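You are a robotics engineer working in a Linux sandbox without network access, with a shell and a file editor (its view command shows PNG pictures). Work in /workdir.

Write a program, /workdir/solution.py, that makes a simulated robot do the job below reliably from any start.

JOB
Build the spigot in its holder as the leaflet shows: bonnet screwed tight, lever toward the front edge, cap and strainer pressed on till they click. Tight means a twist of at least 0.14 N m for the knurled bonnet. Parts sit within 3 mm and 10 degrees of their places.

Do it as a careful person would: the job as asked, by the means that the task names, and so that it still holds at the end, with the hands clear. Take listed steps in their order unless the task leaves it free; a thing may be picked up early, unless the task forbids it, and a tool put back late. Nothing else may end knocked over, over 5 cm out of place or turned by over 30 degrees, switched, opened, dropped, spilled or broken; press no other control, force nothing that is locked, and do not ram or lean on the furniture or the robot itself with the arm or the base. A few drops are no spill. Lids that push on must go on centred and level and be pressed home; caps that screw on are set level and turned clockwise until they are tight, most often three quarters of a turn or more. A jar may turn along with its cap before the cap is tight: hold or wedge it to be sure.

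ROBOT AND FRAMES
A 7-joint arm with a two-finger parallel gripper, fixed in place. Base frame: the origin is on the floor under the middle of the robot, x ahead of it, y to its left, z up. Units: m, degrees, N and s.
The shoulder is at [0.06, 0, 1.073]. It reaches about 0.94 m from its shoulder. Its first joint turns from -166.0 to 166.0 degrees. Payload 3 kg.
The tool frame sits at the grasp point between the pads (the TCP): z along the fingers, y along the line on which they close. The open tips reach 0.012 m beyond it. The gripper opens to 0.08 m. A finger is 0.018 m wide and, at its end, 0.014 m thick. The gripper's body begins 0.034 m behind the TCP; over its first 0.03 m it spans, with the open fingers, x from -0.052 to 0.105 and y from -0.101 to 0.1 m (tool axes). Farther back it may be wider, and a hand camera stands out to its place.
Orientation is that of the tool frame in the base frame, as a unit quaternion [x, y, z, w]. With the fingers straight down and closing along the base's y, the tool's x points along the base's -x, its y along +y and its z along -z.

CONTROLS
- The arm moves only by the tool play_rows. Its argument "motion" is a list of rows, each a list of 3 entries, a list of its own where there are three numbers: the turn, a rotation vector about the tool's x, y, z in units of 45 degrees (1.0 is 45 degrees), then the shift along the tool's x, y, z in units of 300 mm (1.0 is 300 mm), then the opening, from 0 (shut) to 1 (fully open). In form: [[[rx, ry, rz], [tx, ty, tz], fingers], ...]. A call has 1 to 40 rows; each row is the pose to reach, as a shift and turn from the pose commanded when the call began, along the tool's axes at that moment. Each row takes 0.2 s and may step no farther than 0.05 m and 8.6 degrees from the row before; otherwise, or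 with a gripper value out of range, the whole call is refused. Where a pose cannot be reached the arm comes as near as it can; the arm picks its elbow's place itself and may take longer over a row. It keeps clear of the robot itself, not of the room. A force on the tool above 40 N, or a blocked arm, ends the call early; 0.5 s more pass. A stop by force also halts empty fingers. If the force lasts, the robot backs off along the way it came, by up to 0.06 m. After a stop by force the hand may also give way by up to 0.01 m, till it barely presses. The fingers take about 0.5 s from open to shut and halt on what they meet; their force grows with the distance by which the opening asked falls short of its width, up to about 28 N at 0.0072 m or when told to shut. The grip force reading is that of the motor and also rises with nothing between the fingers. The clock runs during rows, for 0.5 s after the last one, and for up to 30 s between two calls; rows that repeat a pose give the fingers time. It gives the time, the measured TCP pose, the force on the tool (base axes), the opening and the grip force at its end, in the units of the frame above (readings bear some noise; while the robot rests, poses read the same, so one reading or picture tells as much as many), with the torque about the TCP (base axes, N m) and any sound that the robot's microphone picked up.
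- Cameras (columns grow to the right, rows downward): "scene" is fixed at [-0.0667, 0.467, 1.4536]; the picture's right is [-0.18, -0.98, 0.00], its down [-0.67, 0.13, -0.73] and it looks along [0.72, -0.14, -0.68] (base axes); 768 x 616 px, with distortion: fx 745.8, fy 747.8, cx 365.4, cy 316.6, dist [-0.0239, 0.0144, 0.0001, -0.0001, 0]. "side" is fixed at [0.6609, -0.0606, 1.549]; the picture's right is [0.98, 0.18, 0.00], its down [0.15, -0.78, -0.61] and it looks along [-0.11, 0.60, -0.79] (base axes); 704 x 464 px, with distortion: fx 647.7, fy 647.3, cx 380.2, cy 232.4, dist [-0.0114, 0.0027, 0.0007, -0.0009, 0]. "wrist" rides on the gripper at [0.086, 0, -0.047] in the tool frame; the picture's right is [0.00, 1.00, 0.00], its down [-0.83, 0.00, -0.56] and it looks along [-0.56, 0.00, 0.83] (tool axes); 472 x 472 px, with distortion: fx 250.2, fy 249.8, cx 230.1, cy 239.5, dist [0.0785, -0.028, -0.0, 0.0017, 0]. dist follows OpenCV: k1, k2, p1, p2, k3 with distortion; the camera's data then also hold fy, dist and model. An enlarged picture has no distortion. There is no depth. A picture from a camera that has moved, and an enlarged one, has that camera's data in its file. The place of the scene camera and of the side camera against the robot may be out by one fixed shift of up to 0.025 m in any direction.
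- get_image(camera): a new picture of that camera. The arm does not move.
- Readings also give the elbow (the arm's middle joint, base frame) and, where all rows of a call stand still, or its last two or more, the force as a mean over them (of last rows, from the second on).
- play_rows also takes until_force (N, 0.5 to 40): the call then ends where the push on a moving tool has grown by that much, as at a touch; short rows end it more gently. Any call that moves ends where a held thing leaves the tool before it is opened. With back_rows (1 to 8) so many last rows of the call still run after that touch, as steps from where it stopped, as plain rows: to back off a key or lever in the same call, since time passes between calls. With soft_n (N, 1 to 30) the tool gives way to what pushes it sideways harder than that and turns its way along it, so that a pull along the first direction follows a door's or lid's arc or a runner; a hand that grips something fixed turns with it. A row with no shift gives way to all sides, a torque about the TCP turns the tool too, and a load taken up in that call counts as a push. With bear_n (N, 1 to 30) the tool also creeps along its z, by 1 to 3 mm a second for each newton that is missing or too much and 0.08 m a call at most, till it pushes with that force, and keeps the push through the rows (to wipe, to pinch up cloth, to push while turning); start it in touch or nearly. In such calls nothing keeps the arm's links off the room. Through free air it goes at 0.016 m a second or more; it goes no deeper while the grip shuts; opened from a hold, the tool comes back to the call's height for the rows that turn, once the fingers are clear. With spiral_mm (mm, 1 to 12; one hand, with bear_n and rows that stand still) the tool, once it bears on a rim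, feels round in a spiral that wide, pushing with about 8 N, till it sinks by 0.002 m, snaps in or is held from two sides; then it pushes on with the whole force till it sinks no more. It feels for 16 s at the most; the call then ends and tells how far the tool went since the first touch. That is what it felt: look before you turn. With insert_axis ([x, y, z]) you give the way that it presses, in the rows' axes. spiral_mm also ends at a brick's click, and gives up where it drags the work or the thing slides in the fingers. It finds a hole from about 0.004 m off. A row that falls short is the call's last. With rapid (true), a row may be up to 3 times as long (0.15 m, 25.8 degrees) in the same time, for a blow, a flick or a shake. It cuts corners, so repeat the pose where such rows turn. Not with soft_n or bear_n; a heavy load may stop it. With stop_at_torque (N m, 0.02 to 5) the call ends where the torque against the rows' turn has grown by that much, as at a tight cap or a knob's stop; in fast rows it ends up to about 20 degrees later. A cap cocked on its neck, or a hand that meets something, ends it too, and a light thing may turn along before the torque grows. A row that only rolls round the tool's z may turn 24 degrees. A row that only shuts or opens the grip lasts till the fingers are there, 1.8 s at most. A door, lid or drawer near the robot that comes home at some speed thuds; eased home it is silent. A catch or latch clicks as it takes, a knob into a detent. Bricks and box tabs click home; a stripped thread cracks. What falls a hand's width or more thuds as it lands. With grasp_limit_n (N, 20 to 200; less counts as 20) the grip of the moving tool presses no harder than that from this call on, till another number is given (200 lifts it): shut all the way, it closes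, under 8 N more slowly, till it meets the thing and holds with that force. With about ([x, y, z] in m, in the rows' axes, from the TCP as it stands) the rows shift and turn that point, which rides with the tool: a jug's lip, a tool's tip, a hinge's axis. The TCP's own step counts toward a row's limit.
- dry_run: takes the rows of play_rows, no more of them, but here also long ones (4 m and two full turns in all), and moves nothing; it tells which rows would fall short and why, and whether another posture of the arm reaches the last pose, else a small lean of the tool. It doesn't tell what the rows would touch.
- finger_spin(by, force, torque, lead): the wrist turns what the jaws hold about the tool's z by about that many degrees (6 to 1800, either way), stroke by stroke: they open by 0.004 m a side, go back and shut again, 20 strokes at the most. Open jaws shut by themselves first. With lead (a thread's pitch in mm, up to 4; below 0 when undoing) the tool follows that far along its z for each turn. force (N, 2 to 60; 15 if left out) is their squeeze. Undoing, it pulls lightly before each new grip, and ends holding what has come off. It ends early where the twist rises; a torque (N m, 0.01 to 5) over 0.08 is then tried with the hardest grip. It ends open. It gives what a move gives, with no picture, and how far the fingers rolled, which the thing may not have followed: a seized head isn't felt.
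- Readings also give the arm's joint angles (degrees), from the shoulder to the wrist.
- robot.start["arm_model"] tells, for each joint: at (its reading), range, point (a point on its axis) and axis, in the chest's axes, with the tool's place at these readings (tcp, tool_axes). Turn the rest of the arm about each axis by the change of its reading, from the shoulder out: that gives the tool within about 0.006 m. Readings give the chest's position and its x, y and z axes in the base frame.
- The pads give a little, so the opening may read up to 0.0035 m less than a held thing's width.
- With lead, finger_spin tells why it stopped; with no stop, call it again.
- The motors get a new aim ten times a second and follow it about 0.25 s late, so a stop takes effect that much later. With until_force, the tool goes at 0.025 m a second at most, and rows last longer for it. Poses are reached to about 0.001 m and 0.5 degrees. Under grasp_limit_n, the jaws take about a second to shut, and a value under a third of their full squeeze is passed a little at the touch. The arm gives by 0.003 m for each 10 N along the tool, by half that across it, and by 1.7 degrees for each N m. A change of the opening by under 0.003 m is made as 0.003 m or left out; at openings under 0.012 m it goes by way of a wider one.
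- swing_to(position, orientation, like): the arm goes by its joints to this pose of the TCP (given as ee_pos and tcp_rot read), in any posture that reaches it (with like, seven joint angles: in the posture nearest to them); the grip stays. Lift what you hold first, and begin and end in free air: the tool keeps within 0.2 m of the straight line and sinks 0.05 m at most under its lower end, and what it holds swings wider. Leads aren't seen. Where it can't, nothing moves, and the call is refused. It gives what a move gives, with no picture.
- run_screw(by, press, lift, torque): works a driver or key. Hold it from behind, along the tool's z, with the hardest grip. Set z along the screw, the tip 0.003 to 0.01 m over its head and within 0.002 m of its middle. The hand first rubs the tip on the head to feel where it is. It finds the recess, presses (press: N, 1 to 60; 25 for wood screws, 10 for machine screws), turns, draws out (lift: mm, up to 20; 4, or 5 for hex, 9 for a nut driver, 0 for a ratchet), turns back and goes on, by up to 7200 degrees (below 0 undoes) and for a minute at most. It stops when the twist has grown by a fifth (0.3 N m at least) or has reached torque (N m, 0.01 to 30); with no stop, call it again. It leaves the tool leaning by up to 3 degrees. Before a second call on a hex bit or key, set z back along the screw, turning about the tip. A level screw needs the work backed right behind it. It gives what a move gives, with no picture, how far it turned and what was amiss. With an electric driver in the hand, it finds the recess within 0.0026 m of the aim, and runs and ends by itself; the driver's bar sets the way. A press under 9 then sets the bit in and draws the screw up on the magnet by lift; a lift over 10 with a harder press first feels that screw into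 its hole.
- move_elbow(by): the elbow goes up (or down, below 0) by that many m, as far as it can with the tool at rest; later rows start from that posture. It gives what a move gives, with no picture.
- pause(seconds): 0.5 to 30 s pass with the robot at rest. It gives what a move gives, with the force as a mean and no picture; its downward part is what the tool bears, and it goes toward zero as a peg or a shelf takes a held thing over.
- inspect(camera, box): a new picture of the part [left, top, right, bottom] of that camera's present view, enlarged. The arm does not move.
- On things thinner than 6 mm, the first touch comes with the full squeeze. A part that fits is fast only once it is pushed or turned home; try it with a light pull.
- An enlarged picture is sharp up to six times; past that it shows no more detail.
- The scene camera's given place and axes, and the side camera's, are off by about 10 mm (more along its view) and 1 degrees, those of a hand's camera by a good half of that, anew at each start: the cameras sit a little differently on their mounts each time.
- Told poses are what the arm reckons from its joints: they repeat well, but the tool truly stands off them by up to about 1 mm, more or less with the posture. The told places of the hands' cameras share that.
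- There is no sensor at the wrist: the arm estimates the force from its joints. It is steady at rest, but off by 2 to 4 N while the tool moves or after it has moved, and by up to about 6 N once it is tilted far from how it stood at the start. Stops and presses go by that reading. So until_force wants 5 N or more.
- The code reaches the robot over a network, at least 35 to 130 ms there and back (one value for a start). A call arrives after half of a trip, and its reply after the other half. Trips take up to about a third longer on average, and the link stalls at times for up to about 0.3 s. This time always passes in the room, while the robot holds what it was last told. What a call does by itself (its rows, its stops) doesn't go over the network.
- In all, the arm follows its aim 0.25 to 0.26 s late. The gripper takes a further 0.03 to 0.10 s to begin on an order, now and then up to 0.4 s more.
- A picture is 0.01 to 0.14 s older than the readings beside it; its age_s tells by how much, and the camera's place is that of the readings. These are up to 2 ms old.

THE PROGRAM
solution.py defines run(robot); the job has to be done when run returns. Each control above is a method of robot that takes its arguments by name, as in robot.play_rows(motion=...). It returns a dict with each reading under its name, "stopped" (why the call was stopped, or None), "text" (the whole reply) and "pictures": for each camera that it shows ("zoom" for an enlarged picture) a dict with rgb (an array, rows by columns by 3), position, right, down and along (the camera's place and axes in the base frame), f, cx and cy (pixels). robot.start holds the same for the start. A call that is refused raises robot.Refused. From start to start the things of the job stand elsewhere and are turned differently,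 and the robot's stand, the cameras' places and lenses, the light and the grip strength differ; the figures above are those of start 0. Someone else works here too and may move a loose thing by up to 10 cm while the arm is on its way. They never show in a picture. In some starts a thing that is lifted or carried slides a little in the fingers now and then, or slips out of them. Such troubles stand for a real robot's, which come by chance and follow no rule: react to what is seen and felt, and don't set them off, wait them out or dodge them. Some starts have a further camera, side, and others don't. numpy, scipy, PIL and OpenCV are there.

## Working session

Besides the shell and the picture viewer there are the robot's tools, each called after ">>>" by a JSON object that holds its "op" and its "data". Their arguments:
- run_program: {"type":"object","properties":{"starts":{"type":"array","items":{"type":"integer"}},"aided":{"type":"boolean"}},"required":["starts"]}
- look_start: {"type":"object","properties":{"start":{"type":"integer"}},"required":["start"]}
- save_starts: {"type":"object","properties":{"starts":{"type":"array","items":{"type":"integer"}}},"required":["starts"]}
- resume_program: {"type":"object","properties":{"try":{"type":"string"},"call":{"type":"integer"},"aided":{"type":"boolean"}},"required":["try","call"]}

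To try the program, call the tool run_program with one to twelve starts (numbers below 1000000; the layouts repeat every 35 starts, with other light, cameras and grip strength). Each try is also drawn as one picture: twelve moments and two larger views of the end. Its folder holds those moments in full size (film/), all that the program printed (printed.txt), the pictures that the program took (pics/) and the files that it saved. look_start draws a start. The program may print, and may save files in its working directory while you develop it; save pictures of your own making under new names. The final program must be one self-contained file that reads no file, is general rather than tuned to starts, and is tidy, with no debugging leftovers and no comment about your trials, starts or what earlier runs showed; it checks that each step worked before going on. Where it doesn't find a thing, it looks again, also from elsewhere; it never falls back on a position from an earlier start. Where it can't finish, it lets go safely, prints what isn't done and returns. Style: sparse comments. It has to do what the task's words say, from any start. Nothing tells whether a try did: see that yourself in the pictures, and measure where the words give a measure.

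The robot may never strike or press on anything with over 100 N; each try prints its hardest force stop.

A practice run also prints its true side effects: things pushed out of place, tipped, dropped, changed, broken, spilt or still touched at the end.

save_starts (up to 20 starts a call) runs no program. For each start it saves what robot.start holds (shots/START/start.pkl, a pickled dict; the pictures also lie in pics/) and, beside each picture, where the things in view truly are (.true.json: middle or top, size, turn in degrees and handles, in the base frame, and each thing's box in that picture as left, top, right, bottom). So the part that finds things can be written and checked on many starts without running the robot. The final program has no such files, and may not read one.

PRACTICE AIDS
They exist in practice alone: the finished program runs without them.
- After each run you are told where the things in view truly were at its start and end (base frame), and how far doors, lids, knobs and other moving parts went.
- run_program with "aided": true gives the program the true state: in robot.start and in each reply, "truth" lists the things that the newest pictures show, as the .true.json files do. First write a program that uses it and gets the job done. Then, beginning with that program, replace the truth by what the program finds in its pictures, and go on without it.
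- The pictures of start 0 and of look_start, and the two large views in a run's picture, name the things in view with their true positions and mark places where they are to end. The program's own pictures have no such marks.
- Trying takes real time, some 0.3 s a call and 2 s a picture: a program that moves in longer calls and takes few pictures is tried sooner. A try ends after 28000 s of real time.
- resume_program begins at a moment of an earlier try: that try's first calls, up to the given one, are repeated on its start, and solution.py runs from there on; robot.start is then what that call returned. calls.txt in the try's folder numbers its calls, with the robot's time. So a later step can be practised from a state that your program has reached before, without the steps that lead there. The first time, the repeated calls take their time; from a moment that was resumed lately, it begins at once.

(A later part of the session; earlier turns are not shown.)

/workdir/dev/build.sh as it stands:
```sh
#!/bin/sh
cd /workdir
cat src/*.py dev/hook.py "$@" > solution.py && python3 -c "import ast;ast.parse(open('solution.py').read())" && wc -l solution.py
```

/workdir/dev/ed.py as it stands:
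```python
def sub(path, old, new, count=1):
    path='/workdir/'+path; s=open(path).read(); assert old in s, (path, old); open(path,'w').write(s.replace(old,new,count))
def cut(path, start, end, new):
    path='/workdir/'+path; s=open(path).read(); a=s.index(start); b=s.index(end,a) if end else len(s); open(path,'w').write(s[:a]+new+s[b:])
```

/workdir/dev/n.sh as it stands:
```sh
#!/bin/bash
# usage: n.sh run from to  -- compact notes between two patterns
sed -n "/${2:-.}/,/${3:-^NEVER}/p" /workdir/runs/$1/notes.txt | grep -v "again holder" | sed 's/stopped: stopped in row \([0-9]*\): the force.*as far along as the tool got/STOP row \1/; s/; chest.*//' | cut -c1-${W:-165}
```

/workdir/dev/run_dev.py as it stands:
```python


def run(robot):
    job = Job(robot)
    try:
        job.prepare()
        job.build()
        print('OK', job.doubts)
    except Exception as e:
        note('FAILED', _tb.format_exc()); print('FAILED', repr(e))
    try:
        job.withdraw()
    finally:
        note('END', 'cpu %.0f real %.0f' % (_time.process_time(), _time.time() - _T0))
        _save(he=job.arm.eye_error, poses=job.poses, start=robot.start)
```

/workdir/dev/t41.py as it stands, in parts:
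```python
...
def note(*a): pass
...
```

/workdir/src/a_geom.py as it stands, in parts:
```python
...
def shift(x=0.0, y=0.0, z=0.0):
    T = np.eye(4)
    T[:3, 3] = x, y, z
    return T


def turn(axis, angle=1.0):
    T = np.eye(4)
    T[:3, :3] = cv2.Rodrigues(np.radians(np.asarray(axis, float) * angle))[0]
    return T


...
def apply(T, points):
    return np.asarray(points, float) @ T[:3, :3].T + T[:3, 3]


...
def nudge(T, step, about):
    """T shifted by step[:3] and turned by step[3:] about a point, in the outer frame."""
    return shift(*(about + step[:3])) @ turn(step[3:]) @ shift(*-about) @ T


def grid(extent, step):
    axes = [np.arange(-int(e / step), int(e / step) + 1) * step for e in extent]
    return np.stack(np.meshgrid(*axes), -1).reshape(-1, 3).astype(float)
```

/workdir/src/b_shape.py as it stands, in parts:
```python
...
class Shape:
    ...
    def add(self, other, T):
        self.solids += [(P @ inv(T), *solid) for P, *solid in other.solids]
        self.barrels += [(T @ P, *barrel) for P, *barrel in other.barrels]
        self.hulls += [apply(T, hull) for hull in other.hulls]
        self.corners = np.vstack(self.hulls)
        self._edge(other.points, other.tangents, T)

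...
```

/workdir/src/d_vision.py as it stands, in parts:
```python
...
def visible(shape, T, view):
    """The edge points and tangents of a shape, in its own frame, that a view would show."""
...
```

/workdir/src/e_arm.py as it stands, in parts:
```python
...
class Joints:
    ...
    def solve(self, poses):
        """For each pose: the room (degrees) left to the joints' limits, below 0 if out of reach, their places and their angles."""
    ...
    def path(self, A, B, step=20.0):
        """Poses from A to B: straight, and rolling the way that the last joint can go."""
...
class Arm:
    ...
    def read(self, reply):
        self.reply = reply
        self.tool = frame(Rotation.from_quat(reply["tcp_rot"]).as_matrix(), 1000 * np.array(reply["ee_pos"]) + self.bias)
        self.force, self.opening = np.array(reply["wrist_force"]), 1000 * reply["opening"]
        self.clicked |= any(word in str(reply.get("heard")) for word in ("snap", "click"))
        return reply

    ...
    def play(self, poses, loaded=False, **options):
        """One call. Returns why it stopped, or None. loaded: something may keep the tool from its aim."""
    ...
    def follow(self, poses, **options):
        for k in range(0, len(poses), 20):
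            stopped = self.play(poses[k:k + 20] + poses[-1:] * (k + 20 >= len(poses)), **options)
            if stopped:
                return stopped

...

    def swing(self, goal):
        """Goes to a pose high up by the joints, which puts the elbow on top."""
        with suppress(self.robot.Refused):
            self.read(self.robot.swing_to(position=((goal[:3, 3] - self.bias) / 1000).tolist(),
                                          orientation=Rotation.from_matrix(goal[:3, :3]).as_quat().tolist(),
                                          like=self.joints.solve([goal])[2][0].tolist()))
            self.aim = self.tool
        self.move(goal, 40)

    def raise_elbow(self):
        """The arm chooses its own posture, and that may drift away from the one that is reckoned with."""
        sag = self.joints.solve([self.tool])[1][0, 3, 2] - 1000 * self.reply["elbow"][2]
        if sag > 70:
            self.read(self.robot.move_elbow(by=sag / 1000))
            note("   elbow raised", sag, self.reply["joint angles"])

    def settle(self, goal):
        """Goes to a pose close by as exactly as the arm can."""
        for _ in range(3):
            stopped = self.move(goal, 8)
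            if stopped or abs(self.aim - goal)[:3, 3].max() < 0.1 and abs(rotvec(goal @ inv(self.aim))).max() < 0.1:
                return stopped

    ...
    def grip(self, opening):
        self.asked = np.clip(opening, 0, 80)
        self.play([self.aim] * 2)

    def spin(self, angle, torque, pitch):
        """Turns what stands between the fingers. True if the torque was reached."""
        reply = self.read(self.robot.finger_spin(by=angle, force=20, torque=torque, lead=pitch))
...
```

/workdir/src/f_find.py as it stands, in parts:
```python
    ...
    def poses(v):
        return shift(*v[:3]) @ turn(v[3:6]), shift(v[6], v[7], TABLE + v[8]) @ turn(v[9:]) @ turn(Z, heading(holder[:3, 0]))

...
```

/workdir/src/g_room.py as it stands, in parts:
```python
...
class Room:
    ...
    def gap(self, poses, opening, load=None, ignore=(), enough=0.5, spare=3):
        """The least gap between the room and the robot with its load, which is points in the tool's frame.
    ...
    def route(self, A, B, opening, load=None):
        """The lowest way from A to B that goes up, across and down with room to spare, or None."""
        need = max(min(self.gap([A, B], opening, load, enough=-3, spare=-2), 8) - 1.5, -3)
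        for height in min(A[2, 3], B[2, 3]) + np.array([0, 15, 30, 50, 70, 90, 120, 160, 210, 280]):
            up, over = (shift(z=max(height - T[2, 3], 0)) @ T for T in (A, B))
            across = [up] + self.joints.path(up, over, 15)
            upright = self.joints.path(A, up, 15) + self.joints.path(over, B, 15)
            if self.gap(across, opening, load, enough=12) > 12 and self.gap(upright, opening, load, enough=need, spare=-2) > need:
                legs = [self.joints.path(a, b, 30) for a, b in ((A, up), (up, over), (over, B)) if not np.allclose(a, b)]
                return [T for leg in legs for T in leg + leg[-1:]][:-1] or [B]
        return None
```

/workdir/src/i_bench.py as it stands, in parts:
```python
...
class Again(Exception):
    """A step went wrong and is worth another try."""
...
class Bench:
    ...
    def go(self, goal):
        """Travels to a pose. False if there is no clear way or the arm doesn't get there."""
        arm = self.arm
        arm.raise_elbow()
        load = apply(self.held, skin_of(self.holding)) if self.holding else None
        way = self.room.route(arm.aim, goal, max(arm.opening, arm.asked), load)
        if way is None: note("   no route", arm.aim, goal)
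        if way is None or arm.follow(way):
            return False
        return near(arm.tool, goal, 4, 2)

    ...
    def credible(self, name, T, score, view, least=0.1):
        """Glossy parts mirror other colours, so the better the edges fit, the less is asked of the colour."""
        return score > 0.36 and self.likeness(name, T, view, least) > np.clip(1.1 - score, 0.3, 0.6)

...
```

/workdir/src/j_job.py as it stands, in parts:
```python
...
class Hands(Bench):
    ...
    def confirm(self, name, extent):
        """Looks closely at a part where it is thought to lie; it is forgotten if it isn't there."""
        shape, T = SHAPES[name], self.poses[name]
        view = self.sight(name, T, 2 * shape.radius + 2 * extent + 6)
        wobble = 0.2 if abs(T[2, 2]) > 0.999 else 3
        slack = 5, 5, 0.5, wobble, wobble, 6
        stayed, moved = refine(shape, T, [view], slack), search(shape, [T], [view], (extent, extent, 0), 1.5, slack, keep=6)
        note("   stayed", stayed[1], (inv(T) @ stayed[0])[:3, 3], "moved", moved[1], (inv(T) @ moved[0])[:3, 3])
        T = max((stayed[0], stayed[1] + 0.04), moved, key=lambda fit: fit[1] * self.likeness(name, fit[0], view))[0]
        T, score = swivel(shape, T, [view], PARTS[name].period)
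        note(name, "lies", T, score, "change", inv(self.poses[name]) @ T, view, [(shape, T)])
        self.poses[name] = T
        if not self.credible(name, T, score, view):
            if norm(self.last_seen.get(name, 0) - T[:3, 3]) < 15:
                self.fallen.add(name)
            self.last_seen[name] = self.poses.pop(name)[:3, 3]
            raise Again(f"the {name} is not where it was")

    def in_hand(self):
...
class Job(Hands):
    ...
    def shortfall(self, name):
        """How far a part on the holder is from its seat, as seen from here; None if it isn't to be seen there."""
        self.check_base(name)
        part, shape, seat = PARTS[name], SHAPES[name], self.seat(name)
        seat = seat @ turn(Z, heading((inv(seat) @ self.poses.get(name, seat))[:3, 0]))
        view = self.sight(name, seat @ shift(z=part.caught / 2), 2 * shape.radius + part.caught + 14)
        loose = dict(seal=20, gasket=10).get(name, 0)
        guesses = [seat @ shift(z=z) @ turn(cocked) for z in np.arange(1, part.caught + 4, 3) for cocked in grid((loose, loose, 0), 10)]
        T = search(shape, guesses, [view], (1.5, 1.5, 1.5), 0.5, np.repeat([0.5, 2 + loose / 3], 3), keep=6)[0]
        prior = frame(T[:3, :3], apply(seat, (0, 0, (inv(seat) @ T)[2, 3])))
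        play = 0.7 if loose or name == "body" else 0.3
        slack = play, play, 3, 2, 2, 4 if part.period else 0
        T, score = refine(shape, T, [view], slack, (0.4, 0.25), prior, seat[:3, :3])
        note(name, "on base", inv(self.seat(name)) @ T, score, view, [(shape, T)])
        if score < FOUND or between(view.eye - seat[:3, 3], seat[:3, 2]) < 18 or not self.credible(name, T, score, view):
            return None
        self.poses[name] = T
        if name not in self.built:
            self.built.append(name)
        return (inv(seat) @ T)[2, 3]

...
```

```bash
cd /workdir; W=200 dev/n.sh 045_start17 "^c38[5-9]" "^c520" | grep -v "push \|stayed\|try \|spot .* None" | head -70; dev/n.sh 045_start17 "^c586"
```

```text
c386    again body [0.01 0.03 -0.00 | 0.0 -0.0 -0.0] 0.66 #180
c387 cap on base [0.11 0.46 0.29 | 0.1 0.1 -5.5] 0.90 #181
c387 cap felt 0.85 seen 0.29
c387    truth [('body', [0.586, 0.505, 0.792], -2.0, 0), ('cap', [0.586, 0.505, 0.843], -109.0, 0)]
c387 DONE cap
c387 gasket plan lean 25 roll -135 G [-6.6 1.8 11.3 | z 0.908 -0.243 -0.342 yaw 165.0] 31.80
c389 gasket lies [742.8 489.6 761.1 | z -0.995 0.098 0.002 yaw 174.0] 0.71 change [0.48 3.73 -0.38 | 0.1 -0.5 -0.0] #182
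c389 gasket plan lean 25 roll -135 G [-7.5 2.0 2.8 | z 0.908 -0.243 -0.342 yaw 165.0] 31.80
c392 gasket lies [742.5 489.6 760.9 | z -0.995 0.099 0.002 yaw 175.1] 0.75 change [0.16 0.10 0.29 | 0.0 -0.1 0.0] #183
c396 in hand [0.4 0.0 8.9 | z -0.943 -0.002 -0.333 yaw -180.0] 0.81 change [-0.0, 0.1, 0.1] [-0.0, 0.5, 0.1] open 30.00 2.20 #184
c396 gasket deliver lean 28 roll 33 drop 20.0
c398 AGAIN the gasket has left the fingers
c402    again body [-0.08 -0.04 -0.01 | 0.0 0.0 -0.2] 0.72 #186
c403 gasket on base [0.11 -0.04 0.21 | -0.3 -0.8 -0.0] 0.21 #187
c406    again body [0.05 -0.03 -0.01 | 0.0 0.0 0.3] 0.69 #189
c407 gasket on base [0.22 -0.53 -0.36 | -1.0 0.7 -0.0] 0.27 #190
c410 rest [744.06 491.39 739.59 | 0.0 0.0 -5.7] 0.40
c411 spot [70.00 -55.00 14.00 | 0.0 0.0 -0.2] gasket 0.84 #193
c417 examined gasket [72.90 -58.16 -0.53 | 0.0 0.0 -0.2] [658.9 447.3 742.0 | z 0.003 -0.006 1.000 yaw 55.9] 0.83 #194
c417 gasket plan lean 25 roll -100 G [0.7 2.6 14.0 | z 0.109 0.408 -0.906 yaw -105.0] 31.80
c420 gasket lies [658.6 447.8 742.2 | z -0.002 -0.000 1.000 yaw 54.6] 0.81 change [0.29 0.49 0.15 | -0.5 0.1 -1.3] #197
c420 gasket plan lean 25 roll -99 G [0.7 2.6 14.0 | z 0.109 0.408 -0.906 yaw -105.0] 31.80
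c423 gasket lies [658.8 447.5 742.7 | z -0.001 0.001 1.000 yaw 54.5] 0.81 change [-0.14 -0.34 0.51 | 0.0 0.1 -0.1] #198
c425    stopped: stopped in row 2: the held thing left the tool; the commanded pose is now the measured one [0.1, -0.1, 0.1]
c427 in hand [8.7 -0.2 11.2 | z -0.426 -0.001 -0.905 yaw -180.0] 0.85 change [0.0, 0.4, -0.5] [0.2, 0.2, -0.1] open 29.10 3.60 #199
c427 gasket set down at [-160.0 -145.0 3.0 | z 0.001 -0.000 1.000 yaw 79.8] settles [-160.0 -145.0 3.0 | z 0.001 -0.000 1.000 yaw 79.8]
c429 in hand [8.7 -0.2 11.2 | z -0.427 -0.002 -0.904 yaw 180.0] 0.86 change [-0.0, -0.0, 0.0] [-0.1, 0.1, 0.0] open 29.10 3.40 #200
c432 AGAIN the gasket had to be set down first
c432 gasket plan lean 25 roll -42 G [-1.4 0.0 12.1 | z 0.423 0.000 -0.906 yaw 180.0] 31.80
c434 gasket lies [426.5 360.2 742.3 | z 0.000 0.003 1.000 yaw 80.0] 0.84 change [0.95 0.09 -0.70 | -0.0 0.2 -0.0] #201
c434 gasket plan lean 0 roll -35 G [-0.0 0.0 10.9 | z 0.000 0.000 -1.000 yaw 180.0] 31.80
c436 gasket lies [426.1 359.7 742.1 | z 0.001 0.009 1.000 yaw 80.0] 0.83 change [-0.53 0.24 -0.16 | -0.0 0.3 0.0] #202
c436 gasket plan lean 1 roll -35 G [-0.0 0.0 10.9 | z 0.000 0.000 -1.000 yaw 180.0] 31.80
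c439 gasket lies [426.3 360.1 742.1 | z 0.002 0.006 1.000 yaw 79.7] 0.82 change [0.45 -0.09 -0.00 | 0.1 -0.1 -0.3] #203
c443 in hand [0.6 -0.1 11.2 | z -0.003 0.002 -1.000 yaw 180.0] 0.72 change [-0.0, 0.4, 0.1] [0.1, 0.2, -0.0] open 30.00 3.20 #204
c443 gasket set down at [-160.0 -145.0 3.0 | z 0.001 -0.000 1.000 yaw 139.8] settles [-160.0 -145.0 3.0 | z 0.001 -0.000 1.000 yaw 139.8]
c445 in hand [0.6 -0.1 11.2 | z -0.003 0.000 -1.000 yaw 179.9] 0.79 change [-0.0, -0.0, 0.0] [-0.1, -0.0, -0.0] open 30.00 2.70 #205
c448 AGAIN the gasket had to be set down first
c448 gasket plan lean 25 roll -42 G [-0.7 1.2 12.1 | z 0.211 -0.366 -0.906 yaw 120.0] 31.80
c450 gasket lies [426.7 359.8 742.1 | z 0.001 0.003 1.000 yaw 140.0] 0.82 change [0.11 -0.64 -0.91 | 0.2 0.1 -0.0] #206
c450 gasket plan lean 0 roll -36 G [-0.0 0.0 10.9 | z 0.000 -0.000 -1.000 yaw 120.0] 31.80
c452 gasket lies [426.8 359.3 742.3 | z 0.001 0.009 1.000 yaw 140.0] 0.81 change [-0.38 0.30 0.25 | 0.3 0.2 0.0] #207
c452 gasket plan lean 24 roll -42 G [-0.7 1.2 12.1 | z 0.211 -0.366 -0.906 yaw 120.0] 31.80
c454 gasket lies [426.7 359.1 742.2 | z 0.000 0.007 1.000 yaw 139.9] 0.84 change [-0.08 0.24 -0.08 | -0.1 -0.0 -0.1] #208
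c454 gasket plan lean 0 roll -35 G [-0.0 0.0 10.9 | z 0.000 -0.000 -1.000 yaw 120.0] 31.80
c456 gasket lies [426.6 359.3 742.3 | z 0.001 0.011 1.000 yaw 139.9] 0.84 change [0.25 -0.10 0.06 | 0.2 0.1 -0.0] #209
c456 gasket plan lean 1 roll -35 G [-0.0 0.0 10.9 | z 0.000 -0.000 -1.000 yaw 120.0] 31.80
c459 gasket lies [426.7 359.4 742.2 | z 0.002 0.008 1.000 yaw 139.4] 0.82 change [0.03 -0.14 -0.05 | -0.1 -0.2 -0.5] #210
c461    stopped: stopped in row 2: the held thing left the tool; the commanded pose is now the measured one [1.1, -0.5, 0.5]
c462 AGAIN the gasket has left the fingers
c465 rest [743.31 492.46 739.58 | 0.0 0.0 -5.8] 0.90
c466 gasket on rest [-4.8 -0.3 21.9 | z 1.000 -0.002 -0.006 yaw 179.5] 0.26 #213
c467 spot [-160.00 -145.00 14.00 | 0.0 0.0 -0.2] gasket 0.94 #214
c473 examined gasket [-160.18 -145.76 -0.42 | 0.0 0.0 -0.2] [426.1 358.6 741.7 | z 0.004 -0.004 1.000 yaw 96.6] 0.84 #215
c473 gasket plan lean 0 roll 38 G [0.0 0.0 10.9 | z -0.000 -0.000 -1.000 yaw 90.0] 31.80
c475 gasket lies [426.7 358.6 741.7 | z 0.008 -0.000 1.000 yaw 97.2] 0.82 change [-0.06 -0.54 -0.08 | 0.2 0.2 0.6] #218
c475 gasket plan lean 0 roll 37 G [0.0 0.0 10.9 | z -0.000 -0.000 -1.000 yaw 90.0] 31.80
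c478 gasket lies [426.1 358.5 742.7 | z 0.012 0.001 1.000 yaw 96.9] 0.76 change [0.02 0.57 0.99 | 0.2 0.0 -0.3] #219
c480    stopped: stopped in row 2: the held thing left the tool; the commanded pose is now the measured one [0.4, -1.0, -1.1]
c482 in hand [0.1 -0.1 10.2 | z -0.010 -0.005 -1.000 yaw 179.9] 0.78 change [-0.0, -0.3, -0.4] [-0.2, 0.3, -0.1] open 29.40 3.50 #220
c482 gasket set down at [-160.0 -145.0 3.0 | z 0.001 -0.000 1.000 yaw 19.9] settles [-160.0 -145.0 3.0 | z 0.001 -0.000 1.000 yaw 19.9]
c484 in hand [0.1 -0.1 10.2 | z -0.012 -0.003 -1.000 yaw 180.0] 0.79 change [-0.0, -0.0, -0.0] [0.1, 0.1, 0.0] open 29.40 3.80 #221
c487 AGAIN the gasket had to be set down first
c487 gasket plan lean 25 roll -42 G [-0.7 -1.2 12.1 | z 0.211 0.366 -0.906 yaw -120.0] 31.80
c489 gasket lies [426.3 360.2 742.2 | z 0.000 0.005 1.000 yaw 20.1] 0.85 change [0.30 0.98 -0.73 | -0.2 0.1 0.0] #222
c489 gasket plan lean 0 roll -36 G [-0.0 -0.0 10.9 | z 0.000 0.000 -1.000 yaw -120.0] 31.80
c491 gasket lies [426.3 359.8 742.3 | z 0.001 0.010 1.000 yaw 20.0] 0.83 change [-0.18 -0.42 0.11 | -0.3 0.2 -0.1] #223
c491 gasket plan lean 24 roll -42 G [-0.7 -1.2 12.1 | z 0.211 0.366 -0.906 yaw -120.0] 31.80
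c493 gasket lies [426.3 359.9 742.1 | z 0.001 0.007 1.000 yaw 20.0] 0.86 change [0.04 0.11 -0.20 | 0.1 -0.1 -0.0] #224
c493 gasket plan lean 0 roll -35 G [-0.0 -0.0 10.9 | z 0.000 0.000 -1.000 yaw -120.0] 31.80
c586    again body [0.27 0.07 0.00 | 0.0 0.0 2.0] 0.55 #260
c586 body off [-2.06 -0.53 -0.04 | -0.1 0.1 1.1]
c586 strainer plan lean 10 roll 38 G [-3.3 0.0 8.5 | z 1.000 0.000 0.000 yaw 0.0] 23.00
c589    stayed 0.65 [0.1, -0.8, -0.6] moved 0.62 [0.1, -0.8, -0.6]
c589 strainer lies [630.6 504.7 791.1 | z 1.000 0.001 0.004 yaw 88.5] 0.65 change [0.08 -0.83 -0.56 | 1.2 -0.6 0.0] #261
c589 strainer plan lean 10 roll 39 G [-3.3 0.0 8.5 | z 1.000 0.000 0.000 yaw 0.0] 23.00
c592    stayed 0.00 [0.0, -0.0, 0.0] moved 0.06 [-0.5, -3.1, -0.0]
c592 strainer lies [630.6 504.7 791.1 | z 1.000 0.001 0.004 yaw 88.5] 0.00 change [0.00 -0.00 0.00 | 0.0 0.0 0.0] #262
c593 AGAIN the strainer is not where it was
c594 FAILED Traceback (most recent call last):
  File "solution.py", line 2099, in run
    job.build()
    ~~~~~~~~~^^
  File "solution.py", line 2018, in build
    self.persist(self.centre_body)
    ~~~~~~~~~~~~^^^^^^^^^^^^^^^^^^
  File "solution.py", line 1993, in persist
    return step(*arguments)
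  File "solution.py", line 1945, in centre_body
    self.check_base("strainer")
    ~~~~~~~~~~~~~~~^^^^^^^^^^^^
  File "solution.py", line 1762, in check_base
    self.remeasure(["holder"], (0.6, 0.6, 0.6, 0, 0, 0), self.built, 125)
    ~~~~~~~~~~~~~~^^^^^^^^^^^^^^^^^^^^^^^^^^^^^^^^^^^^^^^^^^^^^^^^^^^^^^^
  File "solution.py", line 1759, in remeasure
    self.poses[other] = P @ inv(T) @ self.poses[other]
                                     ~~~~~~~~~~^^^^^^^
KeyError: 'strainer'

c595 END cpu 578 real 1642
```

```bash
cd /workdir; export OMP_NUM_THREADS=1; python3 - <<'E'
exec(open('dev/ed.py').read())
sub('src/j_job.py','''        guesses = [seat @ shift(z=z) @ turn(cocked) for z in np.arange(1, part.caught + 4, 3) for cocked in grid((loose, loose, 0), 10)]
''','''        turns = grid((0, 0, 12), 2) if name == "lever" else grid((loose, loose, 0), 10)
        guesses = [seat @ shift(z=z) @ turn(cocked) for z in np.arange(1, part.caught + 4, 3) for cocked in turns]
''')
sub('src/j_job.py','''        wobble = 0.2 if abs(T[2, 2]) > 0.999 else 3
''','''        if len(visible(shape, T, view)[0]) < 15:
            return
        upright = abs(T[2, 2]) > 0.999
        wobble = 0.2 if upright else 3
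''')
sub('src/j_job.py','''        self.poses[name] = T
        if not self.credible(name, T, score, view):
            if norm(self.last_seen.get(name, 0) - T[:3, 3]) < 15:
                self.fallen.add(name)
            self.last_seen[name] = self.poses.pop(name)[:3, 3]
            raise Again(f"the {name} is not where it was")
''','''        if self.credible(name, T, score, view):
            T = nudge(T, np.r_[0, 0, 0, np.degrees(np.cross(T[:3, 2] * T[2, 2], Z)) * upright], apply(T, shape.middle))
            self.poses[name] = shift(z=max(self.room.level - apply(T, shape.corners)[:, 2].min(), 0)) @ T
        elif name not in self.built:
            if norm(self.last_seen.get(name, 0) - T[:3, 3]) < 15:
                self.fallen.add(name)
            self.last_seen[name] = self.poses.pop(name)[:3, 3]
            raise Again(f"the {name} is not where it was")
''')
sub('src/e_arm.py','''        self.asked = np.clip(opening, 0, 80)
        self.play([self.aim] * 2)
''','''        self.asked = np.clip(opening, 0, 80)
        for _ in range(3):
            if not self.play([self.aim] * 2):
                break
''')
cut('src/e_arm.py','    def swing(self, goal):','    def settle(self, goal):','''    def travel(self, poses):
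        """Follows a long way in stages. The arm picks its own posture, which lets the elbow sink unless it is raised again."""
        for k in range(0, len(poses), 10):
            sag = self.joints.solve([self.tool])[1][0, 3, 2] - 1000 * self.reply["elbow"][2]
            if sag > 50:
                self.read(self.robot.move_elbow(by=sag / 1000))
                note("   elbow raised", sag, self.reply["joint angles"])
            if stopped := self.follow(poses[k:k + 10]):
                return stopped

    def swing(self, goal):
        """Goes to a pose high up, by the joints if it can, which puts the elbow on top."""
        with suppress(self.robot.Refused):
            self.read(self.robot.swing_to(position=((goal[:3, 3] - self.bias) / 1000).tolist(),
                                          orientation=Rotation.from_matrix(goal[:3, :3]).as_quat().tolist(),
                                          like=self.joints.solve([goal])[2][0].tolist()))
            self.aim = self.tool
        self.travel(self.joints.path(self.aim, goal, 40))

''')
sub('src/i_bench.py','''        arm.raise_elbow()
''','')
sub('src/i_bench.py','arm.follow(way)','arm.travel(way)')
cut('src/g_room.py','        for height in min(A[2, 3], B[2, 3])','        return None','''        for need, last in (need, B), (need, B @ shift(z=-40)), (min(need, 0.3), B):
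            for height in min(A[2, 3], last[2, 3]) + np.array([0, 15, 30, 50, 70, 90, 120, 160, 210, 280]):
                up, over = (shift(z=max(height - T[2, 3], 0)) @ T for T in (A, last))
                across = [up] + self.joints.path(up, over, 15)
                ends = [T for a, b in ((A, up), (over, last), (last, B)) for T in self.joints.path(a, b, 15)]
                if self.gap(across, opening, load, enough=12) > 12 and self.gap(ends, opening, load, enough=need, spare=-2) > need:
                    legs = [self.joints.path(a, b, 30) for a, b in pairwise([A, up, over, last, B]) if not np.allclose(a, b)]
                    return [T for leg in legs for T in leg + leg[-1:]][:-1] or [B]
''')
E
cat src/a_geom.py; sed -n '/def travel/,/def settle/p' src/e_arm.py | tail -5; tail -18 src/g_room.py; python3 --version
```

```text
"""Builds the crock spigot in its holder. Lengths are in mm and angles in degrees; poses are 4x4 matrices."""
from contextlib import suppress
from functools import cache
from itertools import chain
from typing import NamedTuple

import cv2
import numpy as np
from numpy.linalg import inv, norm
from scipy.optimize import least_squares
from scipy.spatial import cKDTree
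from scipy.spatial.transform import Rotation

TABLE = 740.0
X, Y, Z = np.eye(3)


# ---------------------------------------------------------------- poses

def shift(x=0.0, y=0.0, z=0.0):
    T = np.eye(4)
    T[:3, 3] = x, y, z
    return T


def turn(axis, angle=1.0):
    T = np.eye(4)
    T[:3, :3] = cv2.Rodrigues(np.radians(np.asarray(axis, float) * angle))[0]
    return T


def frame(axes, origin):
    T = shift(*origin)
    T[:3, :3] = axes
    return T


def apply(T, points):
    return np.asarray(points, float) @ T[:3, :3].T + T[:3, 3]


def unit(v):
    return v / np.maximum(norm(v, axis=-1, keepdims=True), 1e-9)


def rotvec(T):
    return Rotation.from_matrix(T[:3, :3]).as_rotvec(degrees=True)


def heading(v):
    return np.degrees(np.arctan2(v[1], v[0]))


def wrap(angle, period=360.0):
    return (angle + period / 2) % period - period / 2


def between(a, b):
    return np.degrees(np.arccos(np.clip(unit(a) @ unit(b), -1, 1)))


def near(A, B, distance, angle):
    return norm((A - B)[:3, 3]) < distance and norm(rotvec(A @ inv(B))) < angle


def nudge(T, step, about):
    """T shifted by step[:3] and turned by step[3:] about a point, in the outer frame."""
    return shift(*(about + step[:3])) @ turn(step[3:]) @ shift(*-about) @ T


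def grid(extent, step):
    axes = [np.arange(-int(e / step), int(e / step) + 1) * step for e in extent]
    return np.stack(np.meshgrid(*axes), -1).reshape(-1, 3).astype(float)
                                          like=self.joints.solve([goal])[2][0].tolist()))
            self.aim = self.tool
        self.travel(self.joints.path(self.aim, goal, 40))

    def settle(self, goal):
                return least
        slack, joints, _ = self.joints.solve(poses)
        elbow, wrist, flange = joints[:, 3], joints[:, 4], poses[:, :3, 3] - 207 * poses[:, :3, 2]
        links = np.vstack([wrist + k * (elbow - wrist) for k in (0, 0.15, 0.3, 0.45, 0.6)] + [(wrist + flange) / 2])
        return min(least, self.clearance(links, 68, ignore)) if slack.min() > spare else -np.inf

    def route(self, A, B, opening, load=None):
        """The lowest way from A to B that goes up, across and down with room to spare, or None."""
        need = max(min(self.gap([A, B], opening, load, enough=-3, spare=-2), 8) - 1.5, -3)
        for need, last in (need, B), (need, B @ shift(z=-40)), (min(need, 0.3), B):
            for height in min(A[2, 3], last[2, 3]) + np.array([0, 15, 30, 50, 70, 90, 120, 160, 210, 280]):
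                up, over = (shift(z=max(height - T[2, 3], 0)) @ T for T in (A, last))
                across = [up] + self.joints.path(up, over, 15)
                ends = [T for a, b in ((A, up), (over, last), (last, B)) for T in self.joints.path(a, b, 15)]
                if self.gap(across, opening, load, enough=12) > 12 and self.gap(ends, opening, load, enough=need, spare=-2) > need:
                    legs = [self.joints.path(a, b, 30) for a, b in pairwise([A, up, over, last, B]) if not np.allclose(a, b)]
                    return [T for leg in legs for T in leg + leg[-1:]][:-1] or [B]
        return None
Python 3.13.15
```

```bash
cd /workdir; sed -i 's/^from itertools import chain$/from itertools import chain, pairwise/' src/a_geom.py; dev/build.sh dev/run_dev.py; python3 -m pyflakes solution.py 2>/dev/null | head
```

```text
2118 solution.py
```

>>> {"op": "run_program", "data": {"starts": [4,14,20,21,22,23,24,25], "aided": true}}

```text
start 4: the program ran to its end; ended at 703 s after 477 calls; force stops 0; side effects: none; picture: runs/047_start4/film.png
truly, at the start (base frame, m): spigot body middle [0.597, 0.11, 0.758], turned 135.0 degrees; valve liner middle [0.656, 0.196, 0.755], turned -154.0 degrees; valve core middle [0.698, 0.318, 0.773], turned -46.0 degrees; stem seal middle [0.94, 0.046, 0.755], turned -54.0 degrees; spigot lever middle [0.75, -0.047, 0.746], turned 36.0 degrees; shank gasket middle [0.896, 0.013, 0.762], turned -144.0 degrees; knurled bonnet middle [0.701, 0.233, 0.75], turned -36.0 degrees; stem cap middle [0.746, -0.137, 0.748], turned -35.0 degrees; mesh strainer middle [0.853, -0.024, 0.757], turned 113.0 degrees
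truly, at the end (base frame, m): spigot body middle [0.77, 0.085, 0.792], turned -44.0 degrees; valve liner middle [0.771, 0.085, 0.793], turned -135.0 degrees; valve core middle [0.77, 0.085, 0.811], turned -42.0 degrees; stem seal middle [0.771, 0.085, 0.811], turned -81.0 degrees; spigot lever middle [0.756, 0.069, 0.828], turned -42.0 degrees; shank gasket middle [0.791, 0.064, 0.792], turned 46.0 degrees; knurled bonnet middle [0.77, 0.085, 0.812], turned -50.0 degrees; stem cap middle [0.77, 0.085, 0.843], turned -13.0 degrees; mesh strainer middle [0.818, 0.038, 0.792], turned 59.0 degrees; parts rest middle [0.896, 0.013, 0.748], turned -54.0 degrees; spigot leaflet middle [0.957, 0.367, 0.873], turned -53.0 degrees; gift bottle middle [0.547, 0.302, 0.812], turned -45.0 degrees; gift bottle middle [0.486, 0.242, 0.812], turned -70.0 degrees; gift bottle middle [0.607, 0.362, 0.812], turned -20.0 degrees; mint infuser middle [1.096, -0.24, 0.763], turned -45.0 degrees; berry infuser middle [1.032, -0.304, 0.763], turned -45.0 degrees
OK []

start 14: the program ran to its end; ended at 14 s after 11 calls; force stops 0; side effects: none; picture: runs/047_start14/film.png
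truly, at the start (base frame, m): spigot body middle [0.048, 0.653, 0.758], turned 12.0 degrees; valve liner middle [0.16, 0.639, 0.755], turned -30.0 degrees; valve core middle [0.067, 0.561, 0.773], turned -139.0 degrees; stem seal middle [0.359, 0.805, 0.755], turned 11.0 degrees; spigot lever middle [0.287, 0.555, 0.746], turned 88.0 degrees; shank gasket middle [0.37, 0.751, 0.762], turned -79.0 degrees; knurled bonnet middle [0.097, 0.728, 0.75], turned -42.0 degrees; stem cap middle [0.404, 0.585, 0.748], turned -18.0 degrees; mesh strainer middle [0.385, 0.696, 0.757], turned 178.0 degrees; gift bottle middle [-0.077, 0.615, 0.812], turned -25.0 degrees; carrying handle middle [-0.245, 0.576, 0.761], turned 90.0 degrees; handle rest middle [-0.245, 0.575, 0.749], turned 0.0 degrees
truly, at the end (base frame, m): spigot body middle [0.048, 0.653, 0.758], turned 12.0 degrees; valve liner middle [0.16, 0.639, 0.755], turned -30.0 degrees; valve core middle [0.067, 0.561, 0.773], turned -139.0 degrees; stem seal middle [0.359, 0.805, 0.755], turned 11.0 degrees; spigot lever middle [0.287, 0.555, 0.746], turned 88.0 degrees; shank gasket middle [0.37, 0.751, 0.762], turned -79.0 degrees; knurled bonnet middle [0.097, 0.728, 0.75], turned -42.0 degrees; stem cap middle [0.404, 0.585, 0.748], turned -18.0 degrees; mesh strainer middle [0.385, 0.696, 0.757], turned 178.0 degrees; gift bottle middle [-0.077, 0.615, 0.812], turned -25.0 degrees; gift bottle middle [-0.077, 0.7, 0.812], turned 0.0 degrees; carrying handle middle [-0.245, 0.576, 0.761], turned 90.0 degrees; handle rest middle [-0.245, 0.575, 0.749], turned 0.0 degrees; gift bottle middle [-0.077, 0.785, 0.812], turned 25.0 degrees
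FAILED Refused('row 1 steps farther than a row can; nothing moved')

start 20: the program ran to its end; ended at 257 s after 184 calls; force stops 0; side effects: none; picture: runs/047_start20/film.png
truly, at the start (base frame, m): spigot body middle [0.224, 0.603, 0.758], turned -131.0 degrees; valve liner middle [0.241, 0.402, 0.755], turned 94.0 degrees; valve core middle [0.387, 0.386, 0.773], turned 166.0 degrees; stem seal middle [0.58, 0.696, 0.755], turned -9.0 degrees; spigot lever middle [0.562, 0.51, 0.746], turned -94.0 degrees; shank gasket middle [0.571, 0.642, 0.762], turned -99.0 degrees; knurled bonnet middle [0.416, 0.675, 0.75], turned -31.0 degrees; stem cap middle [0.593, 0.422, 0.748], turned -11.0 degrees; mesh strainer middle [0.566, 0.585, 0.757], turned 157.0 degrees; gift bottle middle [0.123, 0.465, 0.812], turned -25.0 degrees; carrying handle middle [-0.045, 0.426, 0.761], turned 90.0 degrees; handle rest middle [-0.045, 0.425, 0.749], turned 0.0 degrees; gift bottle middle [0.123, 0.55, 0.812], turned 0.0 degrees; carrier base middle [-0.045, 0.545, 0.746], turned 0.0 degrees; gift bottle middle [0.123, 0.635, 0.812], turned 25.0 degrees; handle knob middle [-0.105, 0.65, 0.75], turned 0.0 degrees
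truly, at the end (base frame, m): spigot body middle [0.435, 0.554, 0.792], turned 0.0 degrees; valve liner middle [0.435, 0.555, 0.794], turned 90.0 degrees; valve core middle [0.435, 0.555, 0.811], turned -177.0 degrees; stem seal middle [0.316, 0.469, 0.742], turned 100.0 degrees; spigot lever middle [0.562, 0.51, 0.746], turned -94.0 degrees; shank gasket middle [0.571, 0.642, 0.762], turned -99.0 degrees; knurled bonnet middle [0.416, 0.675, 0.75], turned -31.0 degrees; stem cap middle [0.593, 0.422, 0.748], turned -11.0 degrees; mesh strainer middle [0.566, 0.585, 0.757], turned 157.0 degrees; parts rest middle [0.571, 0.641, 0.748], turned -9.0 degrees; spigot leaflet middle [0.422, 0.853, 0.873], turned -3.0 degrees; gift bottle middle [0.123, 0.55, 0.812], turned 0.0 degrees; gift bottle middle [0.123, 0.635, 0.812], turned 25.0 degrees; gift bottle middle [0.123, 0.465, 0.812], turned -25.0 degrees
FAILED Unfinished("the seal can't be reached")

start 21: the program ran to its end; ended at 295 s after 186 calls; force stops 0; side effects: none; picture: runs/047_start21/film.png
truly, at the start (base frame, m): spigot body middle [0.326, 0.498, 0.758], turned 124.0 degrees; valve liner middle [0.706, 0.582, 0.755], turned -26.0 degrees; valve core middle [0.518, 0.417, 0.773], turned 151.0 degrees; stem seal middle [0.601, 0.632, 0.755], turned 20.0 degrees; spigot lever middle [0.561, 0.443, 0.746], turned 172.0 degrees; shank gasket middle [0.62, 0.581, 0.762], turned -70.0 degrees; knurled bonnet middle [0.437, 0.594, 0.75], turned -67.0 degrees; stem cap middle [0.613, 0.46, 0.748], turned 26.0 degrees; mesh strainer middle [0.644, 0.529, 0.757], turned -173.0 degrees; gift bottle middle [0.223, 0.465, 0.812], turned -25.0 degrees
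truly, at the end (base frame, m): spigot body middle [0.534, 0.554, 0.792], turned 0.0 degrees; valve liner middle [0.534, 0.555, 0.794], turned 1.0 degrees; valve core middle [0.534, 0.555, 0.811], turned 90.0 degrees; stem seal middle [0.417, 0.409, 0.742], turned 155.0 degrees; spigot lever middle [0.561, 0.443, 0.746], turned 172.0 degrees; shank gasket middle [0.433, 0.486, 0.756], turned -118.0 degrees; knurled bonnet middle [0.437, 0.594, 0.75], turned -67.0 degrees; stem cap middle [0.613, 0.46, 0.748], turned 26.0 degrees; mesh strainer middle [0.643, 0.529, 0.757], turned -146.0 degrees; parts rest middle [0.62, 0.58, 0.748], turned 20.0 degrees; spigot leaflet middle [0.526, 0.841, 0.873], turned 12.0 degrees; gift bottle middle [0.223, 0.55, 0.812], turned 0.0 degrees; gift bottle middle [0.223, 0.635, 0.812], turned 25.0 degrees; gift bottle middle [0.223, 0.465, 0.812], turned -25.0 degrees
FAILED Unfinished("the seal can't be reached")

start 22: the program ran to its end; ended at 556 s after 376 calls; force stops 0; side effects: none; picture: runs/047_start22/film.png
truly, at the start (base frame, m): spigot body middle [0.677, 0.01, 0.758], turned -94.0 degrees; valve liner middle [0.777, -0.299, 0.755], turned 63.0 degrees; valve core middle [0.769, -0.156, 0.773], turned 14.0 degrees; stem seal middle [0.933, -0.057, 0.755], turned -52.0 degrees; spigot lever middle [0.667, -0.114, 0.746], turned -138.0 degrees; shank gasket middle [0.889, -0.09, 0.762], turned -142.0 degrees; knurled bonnet middle [0.753, 0.105, 0.75], turned -64.0 degrees; stem cap middle [0.721, -0.213, 0.748], turned -57.0 degrees; mesh strainer middle [0.847, -0.129, 0.757], turned 114.0 degrees; gift bottle middle [0.486, 0.1, 0.812], turned -70.0 degrees; gift bottle middle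 [0.547, 0.161, 0.812], turned -45.0 degrees; gift bottle middle [0.607, 0.221, 0.812], turned -20.0 degrees; carrying handle middle [0.34, 0.192, 0.761], turned 45.0 degrees
truly, at the end (base frame, m): spigot body middle [0.77, -0.055, 0.792], turned -45.0 degrees; valve liner middle [0.77, -0.055, 0.793], turned 45.0 degrees; valve core middle [0.77, -0.055, 0.811], turned -50.0 degrees; stem seal middle [0.769, -0.055, 0.811], turned -160.0 degrees; spigot lever middle [0.753, -0.069, 0.828], turned -49.0 degrees; shank gasket middle [0.79, -0.076, 0.792], turned 45.0 degrees; knurled bonnet middle [0.769, -0.055, 0.812], turned -72.0 degrees; stem cap middle [0.77, -0.055, 0.843], turned -53.0 degrees; mesh strainer middle [0.847, -0.129, 0.757], turned 113.0 degrees; parts rest middle [0.889, -0.091, 0.748], turned -52.0 degrees; spigot leaflet middle [0.963, 0.188, 0.873], turned -29.0 degrees; gift bottle middle [0.547, 0.161, 0.812], turned -45.0 degrees; mint infuser middle [1.096, -0.382, 0.763], turned -45.0 degrees; gift bottle middle [0.607, 0.221, 0.812], turned -20.0 degrees; gift bottle middle [0.486, 0.1, 0.812], turned -70.0 degrees; berry infuser middle [1.032, -0.445, 0.763], turned -45.0 degrees
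FAILED Unfinished("the strainer can't be reached")

start 23: the program crashed; ended at 687 s after 429 calls; force stops 0; side effects: spigot cap is still touched; picture: runs/047_start23/film.png
truly, at the start (base frame, m): spigot body middle [0.342, 0.43, 0.758], turned -87.0 degrees; valve liner middle [0.591, 0.465, 0.755], turned 16.0 degrees; valve core middle [0.307, 0.516, 0.773], turned -52.0 degrees; stem seal middle [0.511, 0.656, 0.755], turned -21.0 degrees; spigot lever middle [0.452, 0.459, 0.746], turned 77.0 degrees; shank gasket middle [0.491, 0.604, 0.762], turned -111.0 degrees; knurled bonnet middle [0.246, 0.578, 0.75], turned 84.0 degrees; stem cap middle [0.419, 0.394, 0.748], turned -16.0 degrees; mesh strainer middle [0.475, 0.55, 0.757], turned 146.0 degrees; gift bottle middle [0.073, 0.465, 0.812], turned -25.0 degrees; carrying handle middle [-0.095, 0.426, 0.761], turned 90.0 degrees; gift bottle middle [0.073, 0.55, 0.812], turned 0.0 degrees; handle rest middle [-0.095, 0.425, 0.749], turned 0.0 degrees; carrier base middle [-0.095, 0.545, 0.746], turned 0.0 degrees; gift bottle middle [0.073, 0.635, 0.812], turned 25.0 degrees; handle knob middle [-0.155, 0.65, 0.75], turned 0.0 degrees
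truly, at the end (base frame, m): spigot body middle [0.388, 0.554, 0.792], turned 1.0 degrees; valve liner middle [0.388, 0.555, 0.793], turned 1.0 degrees; valve core middle [0.388, 0.554, 0.811], turned 0.0 degrees; stem seal middle [0.388, 0.554, 0.811], turned -22.0 degrees; spigot lever middle [0.388, 0.533, 0.829], turned 0.0 degrees; shank gasket middle [0.491, 0.604, 0.762], turned -111.0 degrees; knurled bonnet middle [0.388, 0.554, 0.812], turned 82.0 degrees; stem cap middle [0.355, 0.506, 0.878], turned -70.0 degrees; mesh strainer middle [0.475, 0.55, 0.757], turned 145.0 degrees; parts rest middle [0.491, 0.604, 0.748], turned -21.0 degrees; gift bottle middle [0.073, 0.465, 0.812], turned -25.0 degrees; gift bottle middle [0.073, 0.55, 0.812], turned 0.0 degrees; spigot leaflet middle [0.316, 0.83, 0.873], turned 7.0 degrees; gift bottle middle [0.073, 0.635, 0.812], turned 25.0 degrees
FAILED Refused('row 1 steps farther than a row can; nothing moved')
Traceback (most recent call last):
  File "solution.py", line 2115, in run
    job.withdraw()
    ~~~~~~~~~~~~^^
  File "solution.py", line 2035, in withdraw
    self.set_down()
    ~~~~~~~~~~~~~^^
  File "solution.py", line 1727, in set_down
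    arrived = self.go(shift(z=20) @ T @ inv(self.held))
  File "solution.py", line 1356, in go
    if way is None or arm.travel(way):
                      ~~~~~~~~~~^^^^^
  File "solution.py", line 722, in travel
    if stopped := self.follow(poses[k:k + 10]):
                  ~~~~~~~~~~~^^^^^^^^^^^^^^^^^
  File "solution.py", line 708, in follow
    stopped = self.play(poses[k:k + 20] + poses[-1:] * (k + 20 >= len(poses)), **options)
  File "solution.py", line 699, in play
    reply = self.read(self.robot.play_rows(motion=self.rows(poses), **options))
                      ~~~~~~~~~~~~~~~~~~~~^^^^^^^^^^^^^^^^^^^^^^^^^^^^^^^^^^^^
  File "solution.py", line 2089, in call
    r = f(**kw); _CALLS[0] += 1
Refused: row 1 steps farther than a row can; nothing moved

start 24: the program ran to its end; ended at 1623 s after 391 calls; force stops 0; side effects: spigot body on the floor; picture: runs/047_start24/film.png
truly, at the start (base frame, m): spigot body middle [0.219, 0.372, 0.758], turned -16.0 degrees; valve liner middle [0.14, 0.649, 0.755], turned -122.0 degrees; valve core middle [0.328, 0.459, 0.773], turned 16.0 degrees; stem seal middle [0.408, 0.648, 0.755], turned 23.0 degrees; spigot lever middle [0.351, 0.409, 0.746], turned 97.0 degrees; shank gasket middle [0.43, 0.597, 0.762], turned -67.0 degrees; knurled bonnet middle [0.289, 0.662, 0.75], turned 115.0 degrees; stem cap middle [0.46, 0.411, 0.748], turned -179.0 degrees; mesh strainer middle [0.457, 0.546, 0.757], turned -170.0 degrees
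truly, at the end (base frame, m): spigot body middle [0.862, -0.697, 0.018], turned -38.0 degrees; valve liner middle [0.14, 0.649, 0.755], turned -122.0 degrees; valve core middle [0.328, 0.459, 0.773], turned 16.0 degrees; stem seal middle [0.408, 0.648, 0.755], turned 23.0 degrees; spigot lever middle [0.351, 0.409, 0.746], turned 97.0 degrees; shank gasket middle [0.43, 0.597, 0.762], turned -67.0 degrees; knurled bonnet middle [0.289, 0.662, 0.75], turned 115.0 degrees; stem cap middle [0.46, 0.411, 0.748], turned -179.0 degrees; mesh strainer middle [0.457, 0.546, 0.757], turned -170.0 degrees; gift bottle middle [-0.027, 0.465, 0.812], turned -25.0 degrees; gift bottle middle [-0.027, 0.55, 0.812], turned 0.0 degrees; gift bottle middle [-0.027, 0.635, 0.812], turned 25.0 degrees; carrying handle middle [-0.195, 0.426, 0.761], turned 90.0 degrees; parts rest middle [0.43, 0.596, 0.748], turned 23.0 degrees; handle rest middle [-0.195, 0.425, 0.749], turned 0.0 degrees
FAILED Unfinished('the body was not found')

start 25: the program ran to its end; ended at 977 s after 550 calls; force stops 1, the hardest at 40 N; side effects: none; picture: runs/047_start25/film.png
truly, at the start (base frame, m): spigot body middle [0.225, 0.475, 0.758], turned 119.0 degrees; valve liner middle [0.373, 0.415, 0.755], turned -114.0 degrees; valve core middle [0.324, 0.458, 0.773], turned -101.0 degrees; stem seal middle [0.546, 0.725, 0.755], turned 18.0 degrees; spigot lever middle [0.486, 0.462, 0.746], turned 78.0 degrees; shank gasket middle [0.563, 0.672, 0.762], turned -72.0 degrees; knurled bonnet middle [0.308, 0.659, 0.75], turned 35.0 degrees; stem cap middle [0.592, 0.483, 0.748], turned -6.0 degrees; mesh strainer middle [0.584, 0.619, 0.757], turned -176.0 degrees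; gift bottle middle [0.123, 0.515, 0.812], turned -25.0 degrees; gift bottle middle [0.123, 0.6, 0.812], turned 0.0 degrees; gift bottle middle [0.123, 0.685, 0.812], turned 25.0 degrees; carrying handle middle [-0.045, 0.476, 0.761], turned 90.0 degrees; handle rest middle [-0.045, 0.475, 0.749], turned 0.0 degrees; carrier base middle [-0.045, 0.595, 0.746], turned 0.0 degrees
truly, at the end (base frame, m): spigot body middle [0.433, 0.605, 0.792], turned 0.0 degrees; valve liner middle [0.433, 0.605, 0.793], turned -90.0 degrees; valve core middle [0.433, 0.605, 0.811], turned -177.0 degrees; stem seal middle [0.432, 0.605, 0.811], turned 115.0 degrees; spigot lever middle [0.432, 0.584, 0.828], turned -1.0 degrees; shank gasket middle [0.463, 0.605, 0.793], turned -93.0 degrees; knurled bonnet middle [0.433, 0.605, 0.812], turned 30.0 degrees; stem cap middle [0.433, 0.605, 0.843], turned 22.0 degrees; mesh strainer middle [0.389, 0.475, 0.751], turned -16.0 degrees; parts rest middle [0.275, 0.473, 0.748], turned 95.0 degrees; gift bottle middle [0.123, 0.515, 0.812], turned -25.0 degrees; gift bottle middle [0.123, 0.6, 0.812], turned 0.0 degrees; gift bottle middle [0.123, 0.685, 0.812], turned 25.0 degrees; carrying handle middle [-0.045, 0.476, 0.761], turned 90.0 degrees; spigot leaflet middle [0.419, 0.89, 0.873], turned 3.0 degrees; handle rest middle [-0.045, 0.475, 0.749], turned 0.0 degrees
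FAILED Refused('row 1 steps farther than a row can; nothing moved')
```

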